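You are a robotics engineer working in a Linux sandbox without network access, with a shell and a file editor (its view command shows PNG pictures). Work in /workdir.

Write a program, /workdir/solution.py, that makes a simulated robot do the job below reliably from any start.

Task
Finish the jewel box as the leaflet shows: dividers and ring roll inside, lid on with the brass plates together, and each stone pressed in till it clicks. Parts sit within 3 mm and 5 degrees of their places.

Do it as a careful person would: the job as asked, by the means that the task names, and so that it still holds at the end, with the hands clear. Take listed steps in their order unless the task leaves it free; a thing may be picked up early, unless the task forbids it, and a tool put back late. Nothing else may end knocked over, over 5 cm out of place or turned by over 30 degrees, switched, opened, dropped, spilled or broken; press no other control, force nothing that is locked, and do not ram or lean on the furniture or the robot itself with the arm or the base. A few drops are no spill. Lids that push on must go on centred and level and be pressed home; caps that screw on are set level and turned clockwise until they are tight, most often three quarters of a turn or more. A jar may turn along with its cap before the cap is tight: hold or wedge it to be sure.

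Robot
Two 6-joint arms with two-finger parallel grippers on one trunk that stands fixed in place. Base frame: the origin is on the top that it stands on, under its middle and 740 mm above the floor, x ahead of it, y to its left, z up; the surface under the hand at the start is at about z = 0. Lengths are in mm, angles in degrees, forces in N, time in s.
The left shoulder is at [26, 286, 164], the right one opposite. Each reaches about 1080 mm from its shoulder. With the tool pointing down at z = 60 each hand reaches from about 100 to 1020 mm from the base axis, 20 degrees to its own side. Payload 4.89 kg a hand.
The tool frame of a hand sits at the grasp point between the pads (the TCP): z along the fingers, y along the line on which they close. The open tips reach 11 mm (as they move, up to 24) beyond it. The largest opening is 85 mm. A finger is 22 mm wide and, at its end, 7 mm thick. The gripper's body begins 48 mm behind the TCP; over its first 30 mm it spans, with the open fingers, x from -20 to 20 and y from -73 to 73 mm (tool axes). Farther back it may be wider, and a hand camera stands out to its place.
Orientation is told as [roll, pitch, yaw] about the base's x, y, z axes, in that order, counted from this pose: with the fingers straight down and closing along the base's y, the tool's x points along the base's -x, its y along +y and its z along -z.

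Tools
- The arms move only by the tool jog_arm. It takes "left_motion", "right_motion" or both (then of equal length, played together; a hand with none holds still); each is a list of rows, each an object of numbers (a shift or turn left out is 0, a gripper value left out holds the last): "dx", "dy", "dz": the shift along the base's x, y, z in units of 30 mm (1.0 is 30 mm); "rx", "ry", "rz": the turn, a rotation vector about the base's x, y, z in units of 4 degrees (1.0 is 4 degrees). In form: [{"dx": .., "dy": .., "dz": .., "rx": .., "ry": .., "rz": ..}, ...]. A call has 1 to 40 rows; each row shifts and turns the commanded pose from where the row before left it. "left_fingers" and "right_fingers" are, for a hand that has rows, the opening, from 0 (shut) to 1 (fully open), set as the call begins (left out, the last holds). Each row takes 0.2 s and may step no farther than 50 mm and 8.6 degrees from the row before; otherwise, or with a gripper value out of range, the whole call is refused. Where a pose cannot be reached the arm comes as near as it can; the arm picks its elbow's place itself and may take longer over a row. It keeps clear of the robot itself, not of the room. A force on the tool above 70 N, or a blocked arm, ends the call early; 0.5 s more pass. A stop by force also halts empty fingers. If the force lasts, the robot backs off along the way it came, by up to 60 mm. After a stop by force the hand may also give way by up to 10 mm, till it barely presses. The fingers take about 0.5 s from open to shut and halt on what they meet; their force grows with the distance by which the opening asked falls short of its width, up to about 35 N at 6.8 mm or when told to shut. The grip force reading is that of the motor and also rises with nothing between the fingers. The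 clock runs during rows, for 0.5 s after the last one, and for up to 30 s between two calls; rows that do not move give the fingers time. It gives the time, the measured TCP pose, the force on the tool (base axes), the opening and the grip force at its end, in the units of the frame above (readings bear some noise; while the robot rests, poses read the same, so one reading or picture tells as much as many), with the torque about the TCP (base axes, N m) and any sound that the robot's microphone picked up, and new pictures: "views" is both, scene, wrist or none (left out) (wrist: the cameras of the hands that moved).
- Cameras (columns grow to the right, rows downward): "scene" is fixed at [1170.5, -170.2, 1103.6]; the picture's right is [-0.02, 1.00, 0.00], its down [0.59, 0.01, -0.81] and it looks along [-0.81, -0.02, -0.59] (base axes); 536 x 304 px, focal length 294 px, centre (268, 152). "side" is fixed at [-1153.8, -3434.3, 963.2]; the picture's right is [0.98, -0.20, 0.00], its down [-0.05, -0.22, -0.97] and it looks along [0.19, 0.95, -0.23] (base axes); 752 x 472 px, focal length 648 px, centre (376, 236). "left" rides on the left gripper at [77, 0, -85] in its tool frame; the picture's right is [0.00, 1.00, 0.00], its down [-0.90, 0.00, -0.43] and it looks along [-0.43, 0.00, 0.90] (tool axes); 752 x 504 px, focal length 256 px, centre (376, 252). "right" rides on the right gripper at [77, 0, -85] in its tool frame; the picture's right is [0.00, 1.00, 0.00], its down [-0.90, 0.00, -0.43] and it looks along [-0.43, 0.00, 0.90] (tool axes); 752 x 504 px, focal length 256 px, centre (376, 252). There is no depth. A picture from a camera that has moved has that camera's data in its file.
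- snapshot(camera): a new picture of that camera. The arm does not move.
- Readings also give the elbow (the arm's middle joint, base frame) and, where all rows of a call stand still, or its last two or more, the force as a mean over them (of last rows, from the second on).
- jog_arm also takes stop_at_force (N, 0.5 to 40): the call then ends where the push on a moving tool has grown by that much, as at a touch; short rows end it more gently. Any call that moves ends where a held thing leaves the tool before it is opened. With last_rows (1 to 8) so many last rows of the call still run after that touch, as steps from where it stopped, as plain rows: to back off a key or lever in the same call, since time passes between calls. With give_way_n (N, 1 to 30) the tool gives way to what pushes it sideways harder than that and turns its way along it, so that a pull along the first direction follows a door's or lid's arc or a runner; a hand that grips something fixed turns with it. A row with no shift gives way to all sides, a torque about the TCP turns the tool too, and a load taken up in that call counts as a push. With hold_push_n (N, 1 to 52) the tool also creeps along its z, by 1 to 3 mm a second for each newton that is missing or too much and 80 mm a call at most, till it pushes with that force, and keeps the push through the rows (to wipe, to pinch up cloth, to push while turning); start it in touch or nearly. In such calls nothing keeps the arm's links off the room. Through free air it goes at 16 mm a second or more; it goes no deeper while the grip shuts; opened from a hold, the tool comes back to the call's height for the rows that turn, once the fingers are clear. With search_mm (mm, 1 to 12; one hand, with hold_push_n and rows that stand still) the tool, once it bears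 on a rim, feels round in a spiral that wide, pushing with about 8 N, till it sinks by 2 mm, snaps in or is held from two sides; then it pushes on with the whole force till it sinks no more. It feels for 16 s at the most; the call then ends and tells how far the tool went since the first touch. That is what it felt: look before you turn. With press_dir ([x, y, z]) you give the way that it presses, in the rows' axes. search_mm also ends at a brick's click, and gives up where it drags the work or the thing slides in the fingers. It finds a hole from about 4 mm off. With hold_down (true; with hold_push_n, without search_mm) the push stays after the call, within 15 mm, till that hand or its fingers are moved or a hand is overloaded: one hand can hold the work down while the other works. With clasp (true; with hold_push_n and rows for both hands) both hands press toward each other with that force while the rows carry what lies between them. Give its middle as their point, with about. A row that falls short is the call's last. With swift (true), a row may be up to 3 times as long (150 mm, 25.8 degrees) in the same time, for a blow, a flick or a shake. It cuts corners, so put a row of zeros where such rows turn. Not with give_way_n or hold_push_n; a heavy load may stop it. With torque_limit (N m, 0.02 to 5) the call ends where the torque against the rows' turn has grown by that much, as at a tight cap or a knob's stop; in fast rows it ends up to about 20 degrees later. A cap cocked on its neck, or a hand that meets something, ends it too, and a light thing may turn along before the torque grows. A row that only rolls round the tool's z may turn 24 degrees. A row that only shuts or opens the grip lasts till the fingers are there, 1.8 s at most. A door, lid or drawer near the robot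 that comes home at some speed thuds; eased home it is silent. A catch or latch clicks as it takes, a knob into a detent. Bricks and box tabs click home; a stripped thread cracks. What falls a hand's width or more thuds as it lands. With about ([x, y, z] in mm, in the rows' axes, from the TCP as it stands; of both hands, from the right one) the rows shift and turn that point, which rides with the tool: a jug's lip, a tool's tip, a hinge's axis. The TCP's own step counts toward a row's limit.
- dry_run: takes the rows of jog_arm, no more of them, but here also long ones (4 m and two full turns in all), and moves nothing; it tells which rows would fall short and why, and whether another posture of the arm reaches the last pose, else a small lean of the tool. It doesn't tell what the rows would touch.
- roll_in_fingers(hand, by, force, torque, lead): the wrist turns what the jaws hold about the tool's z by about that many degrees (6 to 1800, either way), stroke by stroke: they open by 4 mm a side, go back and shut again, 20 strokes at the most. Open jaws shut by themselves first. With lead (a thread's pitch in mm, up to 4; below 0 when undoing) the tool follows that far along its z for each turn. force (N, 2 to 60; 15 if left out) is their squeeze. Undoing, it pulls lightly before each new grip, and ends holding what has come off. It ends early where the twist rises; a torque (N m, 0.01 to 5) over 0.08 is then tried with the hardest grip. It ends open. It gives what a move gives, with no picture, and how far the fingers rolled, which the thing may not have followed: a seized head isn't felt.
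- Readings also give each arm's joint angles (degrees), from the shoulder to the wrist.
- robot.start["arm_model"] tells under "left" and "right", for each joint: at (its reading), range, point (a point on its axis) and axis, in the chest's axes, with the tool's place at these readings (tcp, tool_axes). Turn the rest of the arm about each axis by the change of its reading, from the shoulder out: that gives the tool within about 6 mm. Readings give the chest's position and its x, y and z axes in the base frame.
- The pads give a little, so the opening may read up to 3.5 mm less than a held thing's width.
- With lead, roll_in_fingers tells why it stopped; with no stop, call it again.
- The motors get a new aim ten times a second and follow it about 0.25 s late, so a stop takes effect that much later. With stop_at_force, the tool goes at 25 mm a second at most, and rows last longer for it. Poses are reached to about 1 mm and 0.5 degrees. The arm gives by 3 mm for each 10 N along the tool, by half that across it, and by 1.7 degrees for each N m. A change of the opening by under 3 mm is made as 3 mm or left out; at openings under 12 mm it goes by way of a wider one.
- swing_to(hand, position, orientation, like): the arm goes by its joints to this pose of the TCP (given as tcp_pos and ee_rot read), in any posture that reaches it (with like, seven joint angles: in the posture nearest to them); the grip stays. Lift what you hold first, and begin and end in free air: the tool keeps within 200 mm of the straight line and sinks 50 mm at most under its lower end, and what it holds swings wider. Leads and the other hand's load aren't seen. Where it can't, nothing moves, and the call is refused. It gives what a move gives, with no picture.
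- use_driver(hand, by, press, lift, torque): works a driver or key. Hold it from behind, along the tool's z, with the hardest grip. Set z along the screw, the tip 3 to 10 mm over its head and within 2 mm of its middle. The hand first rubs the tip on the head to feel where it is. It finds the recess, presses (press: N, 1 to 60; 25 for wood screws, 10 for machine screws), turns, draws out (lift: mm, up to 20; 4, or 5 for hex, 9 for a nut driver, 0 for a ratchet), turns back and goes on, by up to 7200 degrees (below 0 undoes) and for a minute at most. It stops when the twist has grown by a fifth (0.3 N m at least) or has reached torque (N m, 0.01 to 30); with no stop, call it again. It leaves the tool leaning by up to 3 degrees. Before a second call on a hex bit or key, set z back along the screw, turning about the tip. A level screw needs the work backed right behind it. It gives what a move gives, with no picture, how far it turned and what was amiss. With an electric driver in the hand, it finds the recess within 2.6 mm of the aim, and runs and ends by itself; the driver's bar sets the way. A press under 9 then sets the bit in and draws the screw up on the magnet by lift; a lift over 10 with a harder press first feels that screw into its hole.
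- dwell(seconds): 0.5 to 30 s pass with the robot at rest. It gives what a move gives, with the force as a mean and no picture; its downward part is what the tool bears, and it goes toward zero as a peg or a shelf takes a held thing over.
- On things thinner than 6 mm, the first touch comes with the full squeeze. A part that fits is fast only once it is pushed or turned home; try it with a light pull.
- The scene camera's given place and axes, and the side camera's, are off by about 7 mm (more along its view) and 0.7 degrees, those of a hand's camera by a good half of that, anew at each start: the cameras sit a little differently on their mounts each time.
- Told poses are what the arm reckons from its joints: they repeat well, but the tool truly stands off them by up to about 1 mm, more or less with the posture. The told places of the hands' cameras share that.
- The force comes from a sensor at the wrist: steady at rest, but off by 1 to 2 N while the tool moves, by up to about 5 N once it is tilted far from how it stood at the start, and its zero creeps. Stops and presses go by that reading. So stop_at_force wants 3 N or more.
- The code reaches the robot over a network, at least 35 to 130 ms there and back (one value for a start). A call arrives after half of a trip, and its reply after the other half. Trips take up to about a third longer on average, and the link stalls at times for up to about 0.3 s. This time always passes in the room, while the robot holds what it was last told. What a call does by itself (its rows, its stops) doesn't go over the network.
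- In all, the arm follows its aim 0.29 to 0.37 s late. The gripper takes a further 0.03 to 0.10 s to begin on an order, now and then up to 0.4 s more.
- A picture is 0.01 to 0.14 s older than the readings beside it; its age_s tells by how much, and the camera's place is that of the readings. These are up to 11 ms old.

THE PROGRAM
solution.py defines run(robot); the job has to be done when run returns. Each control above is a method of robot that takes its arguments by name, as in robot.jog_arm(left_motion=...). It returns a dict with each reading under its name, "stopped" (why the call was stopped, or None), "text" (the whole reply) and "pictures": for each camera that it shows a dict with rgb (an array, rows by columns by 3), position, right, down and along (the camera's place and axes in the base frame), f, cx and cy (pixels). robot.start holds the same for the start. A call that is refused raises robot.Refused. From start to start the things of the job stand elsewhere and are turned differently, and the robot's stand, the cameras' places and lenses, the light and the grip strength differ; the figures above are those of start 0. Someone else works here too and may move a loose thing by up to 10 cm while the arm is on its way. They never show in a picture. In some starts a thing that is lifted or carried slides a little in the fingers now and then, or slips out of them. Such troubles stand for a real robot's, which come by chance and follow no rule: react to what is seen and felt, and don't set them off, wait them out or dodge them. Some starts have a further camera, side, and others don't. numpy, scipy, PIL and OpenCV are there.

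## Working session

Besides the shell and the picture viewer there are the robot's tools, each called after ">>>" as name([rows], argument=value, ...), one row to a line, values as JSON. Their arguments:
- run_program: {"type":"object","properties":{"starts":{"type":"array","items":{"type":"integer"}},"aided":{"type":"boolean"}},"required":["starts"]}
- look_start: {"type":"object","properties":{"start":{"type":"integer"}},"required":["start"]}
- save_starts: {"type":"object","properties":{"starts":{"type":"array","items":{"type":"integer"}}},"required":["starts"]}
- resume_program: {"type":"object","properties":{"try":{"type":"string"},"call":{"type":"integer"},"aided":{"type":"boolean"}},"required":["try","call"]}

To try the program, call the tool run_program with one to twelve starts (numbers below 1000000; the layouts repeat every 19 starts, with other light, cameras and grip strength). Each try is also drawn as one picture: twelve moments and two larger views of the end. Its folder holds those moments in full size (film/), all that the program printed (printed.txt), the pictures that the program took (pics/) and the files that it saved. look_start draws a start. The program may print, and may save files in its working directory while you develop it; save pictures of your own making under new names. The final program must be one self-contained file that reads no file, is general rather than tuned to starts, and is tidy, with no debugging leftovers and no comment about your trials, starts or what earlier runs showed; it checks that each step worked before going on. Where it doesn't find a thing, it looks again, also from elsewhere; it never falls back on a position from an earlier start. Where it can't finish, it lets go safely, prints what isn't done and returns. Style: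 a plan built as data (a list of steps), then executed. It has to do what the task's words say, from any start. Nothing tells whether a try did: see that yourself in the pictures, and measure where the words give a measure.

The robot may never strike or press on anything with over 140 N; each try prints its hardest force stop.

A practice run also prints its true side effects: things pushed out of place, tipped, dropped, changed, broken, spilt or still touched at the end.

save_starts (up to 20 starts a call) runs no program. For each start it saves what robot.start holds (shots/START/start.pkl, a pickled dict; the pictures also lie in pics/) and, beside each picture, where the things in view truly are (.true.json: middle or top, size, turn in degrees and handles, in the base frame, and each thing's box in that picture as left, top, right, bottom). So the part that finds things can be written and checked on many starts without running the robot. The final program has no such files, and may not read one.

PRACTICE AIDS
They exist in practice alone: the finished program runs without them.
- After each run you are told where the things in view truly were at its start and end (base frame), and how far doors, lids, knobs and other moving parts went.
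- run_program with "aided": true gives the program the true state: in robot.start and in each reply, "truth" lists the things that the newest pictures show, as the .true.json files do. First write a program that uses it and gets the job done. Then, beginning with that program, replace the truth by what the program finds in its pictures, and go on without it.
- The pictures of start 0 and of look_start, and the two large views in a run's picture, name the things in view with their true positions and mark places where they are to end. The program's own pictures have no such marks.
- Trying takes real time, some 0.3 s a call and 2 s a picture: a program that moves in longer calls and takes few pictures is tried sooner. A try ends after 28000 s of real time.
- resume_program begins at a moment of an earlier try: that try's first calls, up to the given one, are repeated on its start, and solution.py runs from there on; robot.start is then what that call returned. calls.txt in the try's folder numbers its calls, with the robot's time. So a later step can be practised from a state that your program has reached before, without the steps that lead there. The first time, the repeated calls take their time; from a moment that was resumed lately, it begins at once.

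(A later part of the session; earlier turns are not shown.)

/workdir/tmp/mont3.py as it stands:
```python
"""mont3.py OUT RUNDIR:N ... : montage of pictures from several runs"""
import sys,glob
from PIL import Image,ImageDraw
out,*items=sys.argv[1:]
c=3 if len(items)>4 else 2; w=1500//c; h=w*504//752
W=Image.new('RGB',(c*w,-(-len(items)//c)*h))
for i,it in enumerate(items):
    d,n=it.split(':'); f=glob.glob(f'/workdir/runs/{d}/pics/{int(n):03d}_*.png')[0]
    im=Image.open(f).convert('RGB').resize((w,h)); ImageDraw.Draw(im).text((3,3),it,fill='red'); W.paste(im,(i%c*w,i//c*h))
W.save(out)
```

```bash
cd /workdir; python tmp/chk.py - <<'EOF'
461 : jewel box middle [166.0, 166.0, 21.0], turned -2.0 degrees; short divider middle [144.0, 167.0, 21.0], turned 88.0 degrees; long divider middle [166.0, 166.0, 21.0], turned -2.0 degrees; ring roll middle [194.0, 190.0, 20.0], turned 177.0 degrees; jewel box lid middle [166.0, 165.0, 58.0], turned -2.0 degrees; oval stone middle [111.0, 167.0, 60.0], turned -2.0 degrees; oval stone middle [221.0, 163.0, 60.0], turned -3.0 degrees; round stone middle [140.0, 198.0, 60.0], turned -68.0 degrees; round stone middle [194.0, 196.0, 60.0], turned -114.0 degrees; square stone middle [138.0, 134.0, 59.0], turned 88.0 degrees; square stone middle [191.0, 132.0, 59.0], turned -3.0 degrees
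462 : jewel box middle [415.0, 45.0, 21.0], turned -82.0 degrees; short divider middle [413.0, 67.0, 21.0], turned 8.0 degrees; long divider middle [416.0, 44.0, 21.0], turned -82.0 degrees; ring roll middle [443.0, 21.0, 20.0], turned -83.0 degrees; jewel box lid middle [416.0, 44.0, 58.0], turned -82.0 degrees; oval stone middle [409.0, 99.0, 60.0], turned -84.0 degrees; round stone middle [444.0, 75.0, 60.0], turned 88.0 degrees; round stone middle [452.0, 22.0, 60.0], turned -112.0 degrees; square stone middle [381.0, 67.0, 59.0], turned 8.0 degrees; square stone middle [388.0, 13.0, 59.0], turned -83.0 degrees
463 : jewel box middle [195.0, -28.0, 21.0], turned 5.0 degrees; short divider middle [174.0, -30.0, 21.0], turned -85.0 degrees; long divider middle [195.0, -28.0, 21.0], turned 4.0 degrees; jewel box lid middle [195.0, -28.0, 58.0], turned 5.0 degrees; oval stone middle [249.0, -24.0, 60.0], turned 4.0 degrees; oval stone middle [140.0, -33.0, 60.0], turned -175.0 degrees; round stone middle [219.0, 6.0, 60.0], turned -16.0 degrees; round stone middle [165.0, 1.0, 60.0], turned 165.0 degrees; square stone middle [224.0, -58.0, 59.0], turned 4.0 degrees; square stone middle [170.0, -62.0, 59.0], turned 5.0 degrees
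464 : jewel box middle [384.0, 85.0, 21.0], turned -11.0 degrees; short divider middle [363.0, 90.0, 21.0], turned -101.0 degrees; long divider middle [384.0, 85.0, 21.0], turned -11.0 degrees; ring roll middle [415.0, 104.0, 20.0], turned -11.0 degrees; jewel box lid middle [384.0, 84.0, 58.0], turned -11.0 degrees; oval stone middle [438.0, 74.0, 60.0], turned 170.0 degrees; oval stone middle [330.0, 95.0, 60.0], turned -12.0 degrees; round stone middle [363.0, 121.0, 60.0], turned -24.0 degrees; round stone middle [416.0, 111.0, 60.0], turned 174.0 degrees; square stone middle [351.0, 58.0, 59.0], turned 169.0 degrees; square stone middle [404.0, 48.0, 59.0], turned 169.0 degrees
465 : jewel box middle [366.0, 76.0, 21.0], turned 171.0 degrees; ring roll middle [337.0, 56.0, 20.0], turned -8.0 degrees; jewel box lid middle [366.0, 76.0, 58.0], turned 171.0 degrees; oval stone middle [312.0, 85.0, 60.0], turned -8.0 degrees; oval stone middle [420.0, 68.0, 60.0], turned -9.0 degrees; round stone middle [388.0, 41.0, 60.0], turned -153.0 degrees; round stone middle [334.0, 49.0, 60.0], turned 166.0 degrees; square stone middle [344.0, 112.0, 59.0], turned -9.0 degrees; square stone middle [398.0, 104.0, 59.0], turned -99.0 degrees
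466 : jewel box middle [170.0, 86.0, 21.0], turned 22.0 degrees; short divider middle [150.0, 78.0, 21.0], turned -68.0 degrees; long divider middle [171.0, 86.0, 21.0], turned 22.0 degrees; ring roll middle [187.0, 119.0, 20.0], turned 22.0 degrees; jewel box lid middle [171.0, 86.0, 58.0], turned 22.0 degrees; oval stone middle [222.0, 106.0, 60.0], turned -158.0 degrees; oval stone middle [120.0, 66.0, 60.0], turned -158.0 degrees; round stone middle [184.0, 126.0, 60.0], turned 151.0 degrees; round stone middle [134.0, 106.0, 60.0], turned -50.0 degrees; square stone middle [158.0, 46.0, 59.0], turned 112.0 degrees; square stone middle [208.0, 66.0, 59.0], turned -159.0 degrees
468 : jewel box middle [193.0, 267.0, 21.0], turned 157.0 degrees; short divider middle [214.0, 258.0, 21.0], turned -113.0 degrees; long divider middle [193.0, 267.0, 21.0], turned 157.0 degrees; ring roll middle [159.0, 254.0, 20.0], turned 157.0 degrees; jewel box lid middle [194.0, 266.0, 58.0], turned 157.0 degrees; oval stone middle [244.0, 244.0, 60.0], turned -23.0 degrees; oval stone middle [143.0, 287.0, 60.0], turned -23.0 degrees; round stone middle [156.0, 247.0, 60.0], turned 60.0 degrees; square stone middle [181.0, 306.0, 59.0], turned 66.0 degrees; square stone middle [231.0, 285.0, 59.0], turned -113.0 degrees
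EOF
for d in 051_start462 051_start463 052_start465 052_start468; do ls runs/$d/pics | grep png | sed 's/_.*//' | tr '\n' ' '; echo; done; cmp solution.py tmp/sol_049.py && cmp solution.py runs/052_start468/solution.py && echo "same file"
```

```text
461 short:0.2,0 long:0.0,0 ring:0.6,1 lid:1.0,0 oval:0.9,0/1.1,1 round:0.9,0/1.0,0 square:1.0,0/1.4,1
462 short:1.1,0 long:1.4,0 ring:1.3,1 lid:1.4,0 oval:1.7,2 round:1.6,0/1.7,0 square:1.5,0/1.2,1
463 short:0.9,0 long:0.0,1 lid:0.0,0 oval:1.1,1/0.3,0 round:0.3,0/0.6,0 square:0.8,1/0.9,0
464 short:1.0,0 long:0.0,0 ring:0.5,0 lid:1.0,0 oval:0.5,1/0.5,1 round:0.8,0/0.7,0 square:0.8,0/0.6,0
465 ring:1.2,1 lid:0.0,0 oval:0.5,1/0.7,0 round:0.9,0/0.5,0 square:0.4,0/0.7,0
466 short:0.5,0 long:1.0,0 ring:1.8,0 lid:1.0,0 oval:1.2,0/1.2,0 round:1.0,0/1.1,0 square:1.1,0/1.1,1
468 short:0.9,0 long:0.0,0 ring:0.4,0 lid:1.4,0 oval:1.6,0/1.6,0 round:1.2,0 square:1.1,1/1.1,0
000 000 000 000 007 011 014 017 022 026 030 033 037 042 059 069 072 075 080 088 097 101 104 109 116 127 130 135 148 162 165 169 172 176 194 197 202 210 219 222 227 233 242 245 249 256 264 267 272 279 291 294 297 301 312 321 324 328 335 
000 000 000 000 007 011 014 018 022 026 029 033 037 042 049 059 062 066 071 078 089 093 096 101 110 122 125 130 139 154 157 160 164 168 181 192 195 199 220 223 228 239 251 254 258 264 276 280 284 290 302 305 309 318 330 333 337 344 
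000 000 000 000 007 011 014 017 022 026 030 033 037 042 049 058 061 065 070 079 090 094 097 101 113 122 126 130 146 160 164 167 170 174 187 196 199 203 224 227 231 245 253 256 261 267 276 279 283 289 301 304 309 316 327 330 334 344 
000 000 000 000 007 011 014 018 022 026 030 034 038 047 059 072 075 080 084 093 104 113 116 119 123 126 129 134 142 151 154 158 167 181 184 188 191 195 204 219 222 226 238 250 253 257 264 282 285 289 297 308 311 316 335 338 342 350 361 364 368 376 
same file
```

```bash
cd /workdir; python tmp/mont3.py tmp/m051.png 051_start462:335 051_start463:122 052_start465:122 052_start468:376
```

```text
(no output)
```

View /workdir/tmp/m051.png

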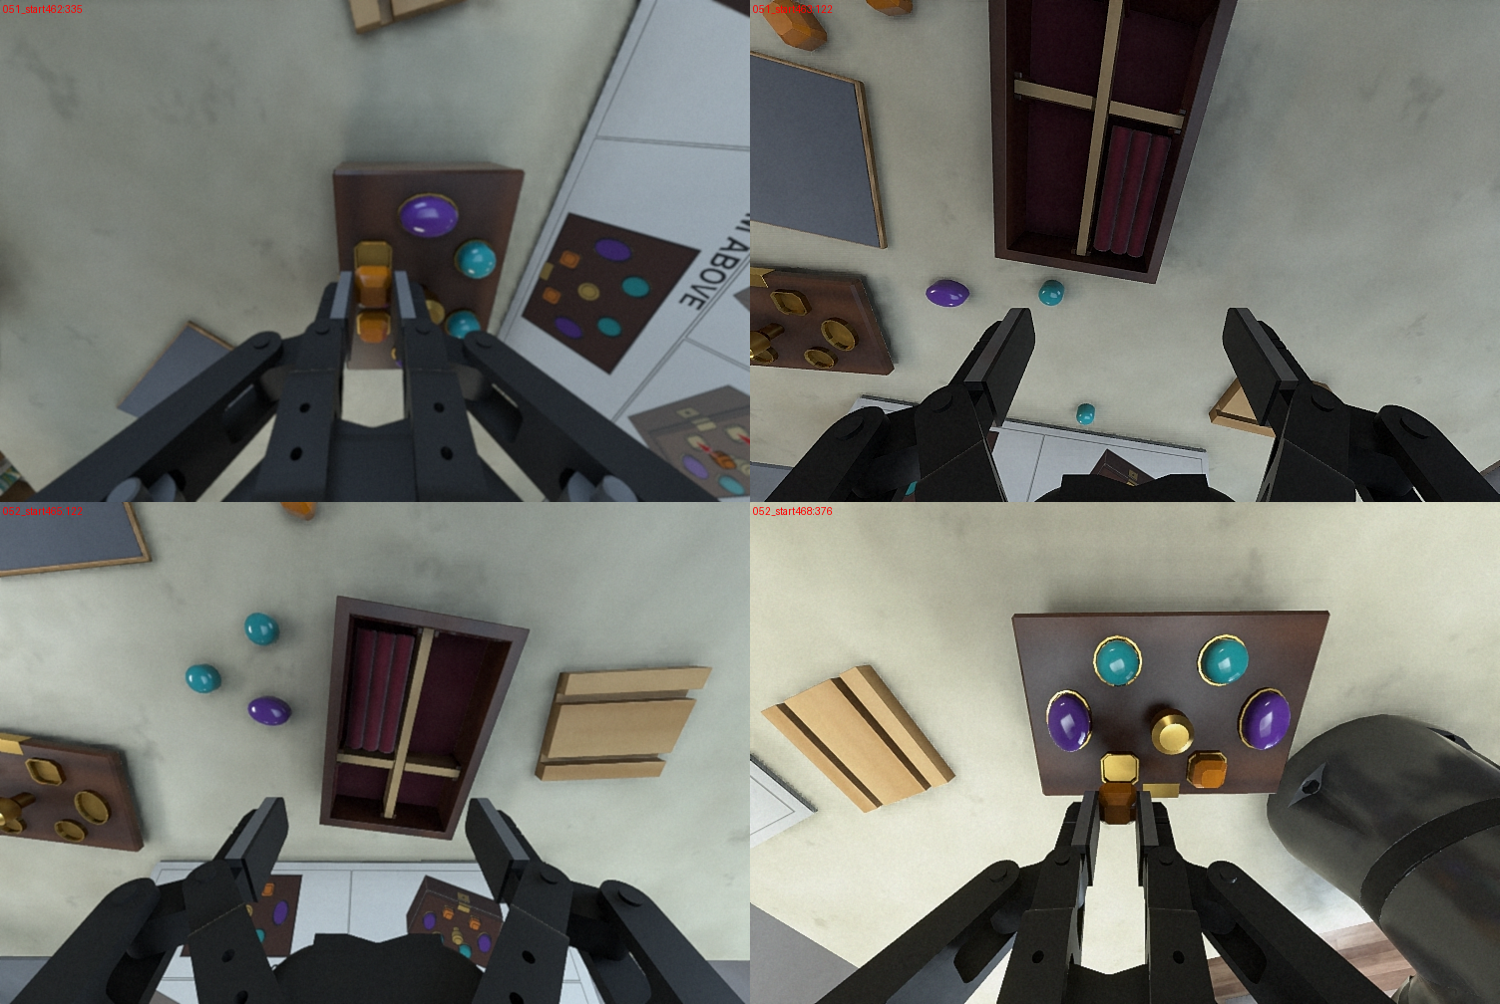

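```bash
cd /workdir; python tmp/mont3.py tmp/m051b.png 051_start462:256 051_start462:279 051_start462:312 051_start462:321; grep -h "slipped\|slid\|missed\|stopped\|moved" runs/049_*/printed.txt runs/05[0-2]_*/printed.txt | sort | uniq -c; grep -c "" solution.py
```

```text
      2 lid: the fingers missed the lid
      1 lid: the lid slipped out of the fingers
      1 long divider: the long divider has slid in the fingers
      1 long divider: the long divider slipped out of the fingers
      2 oval: the fingers missed the oval stone
      4 oval: the oval stone slipped out of the fingers
      1 round: the fingers missed the round stone
2150
```

View /workdir/tmp/m051b.png

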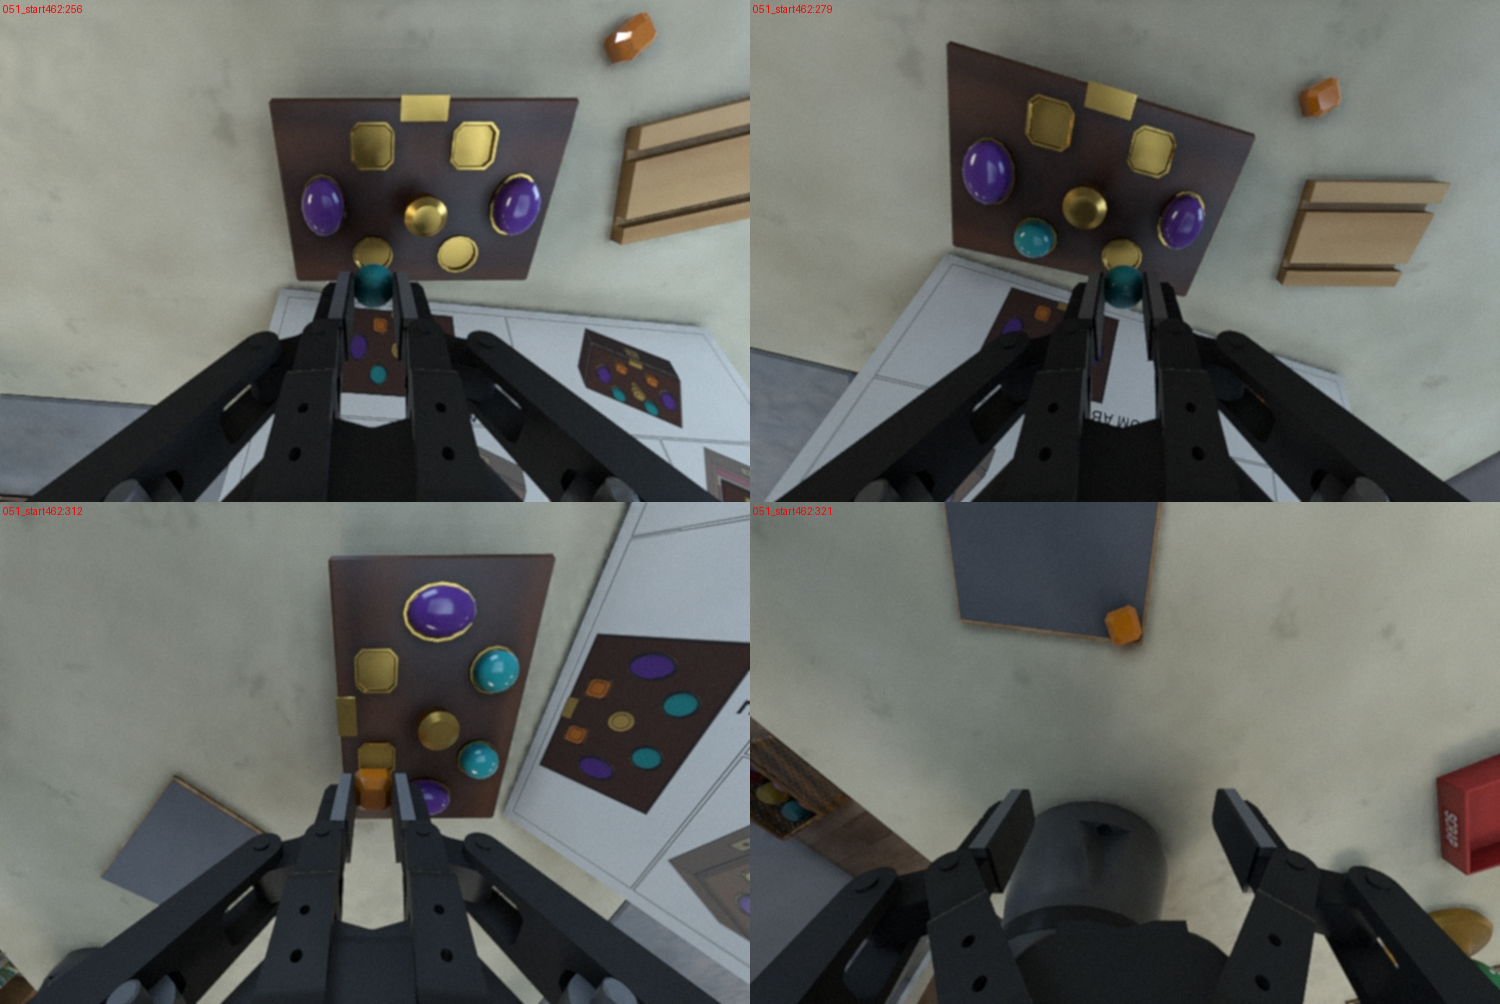

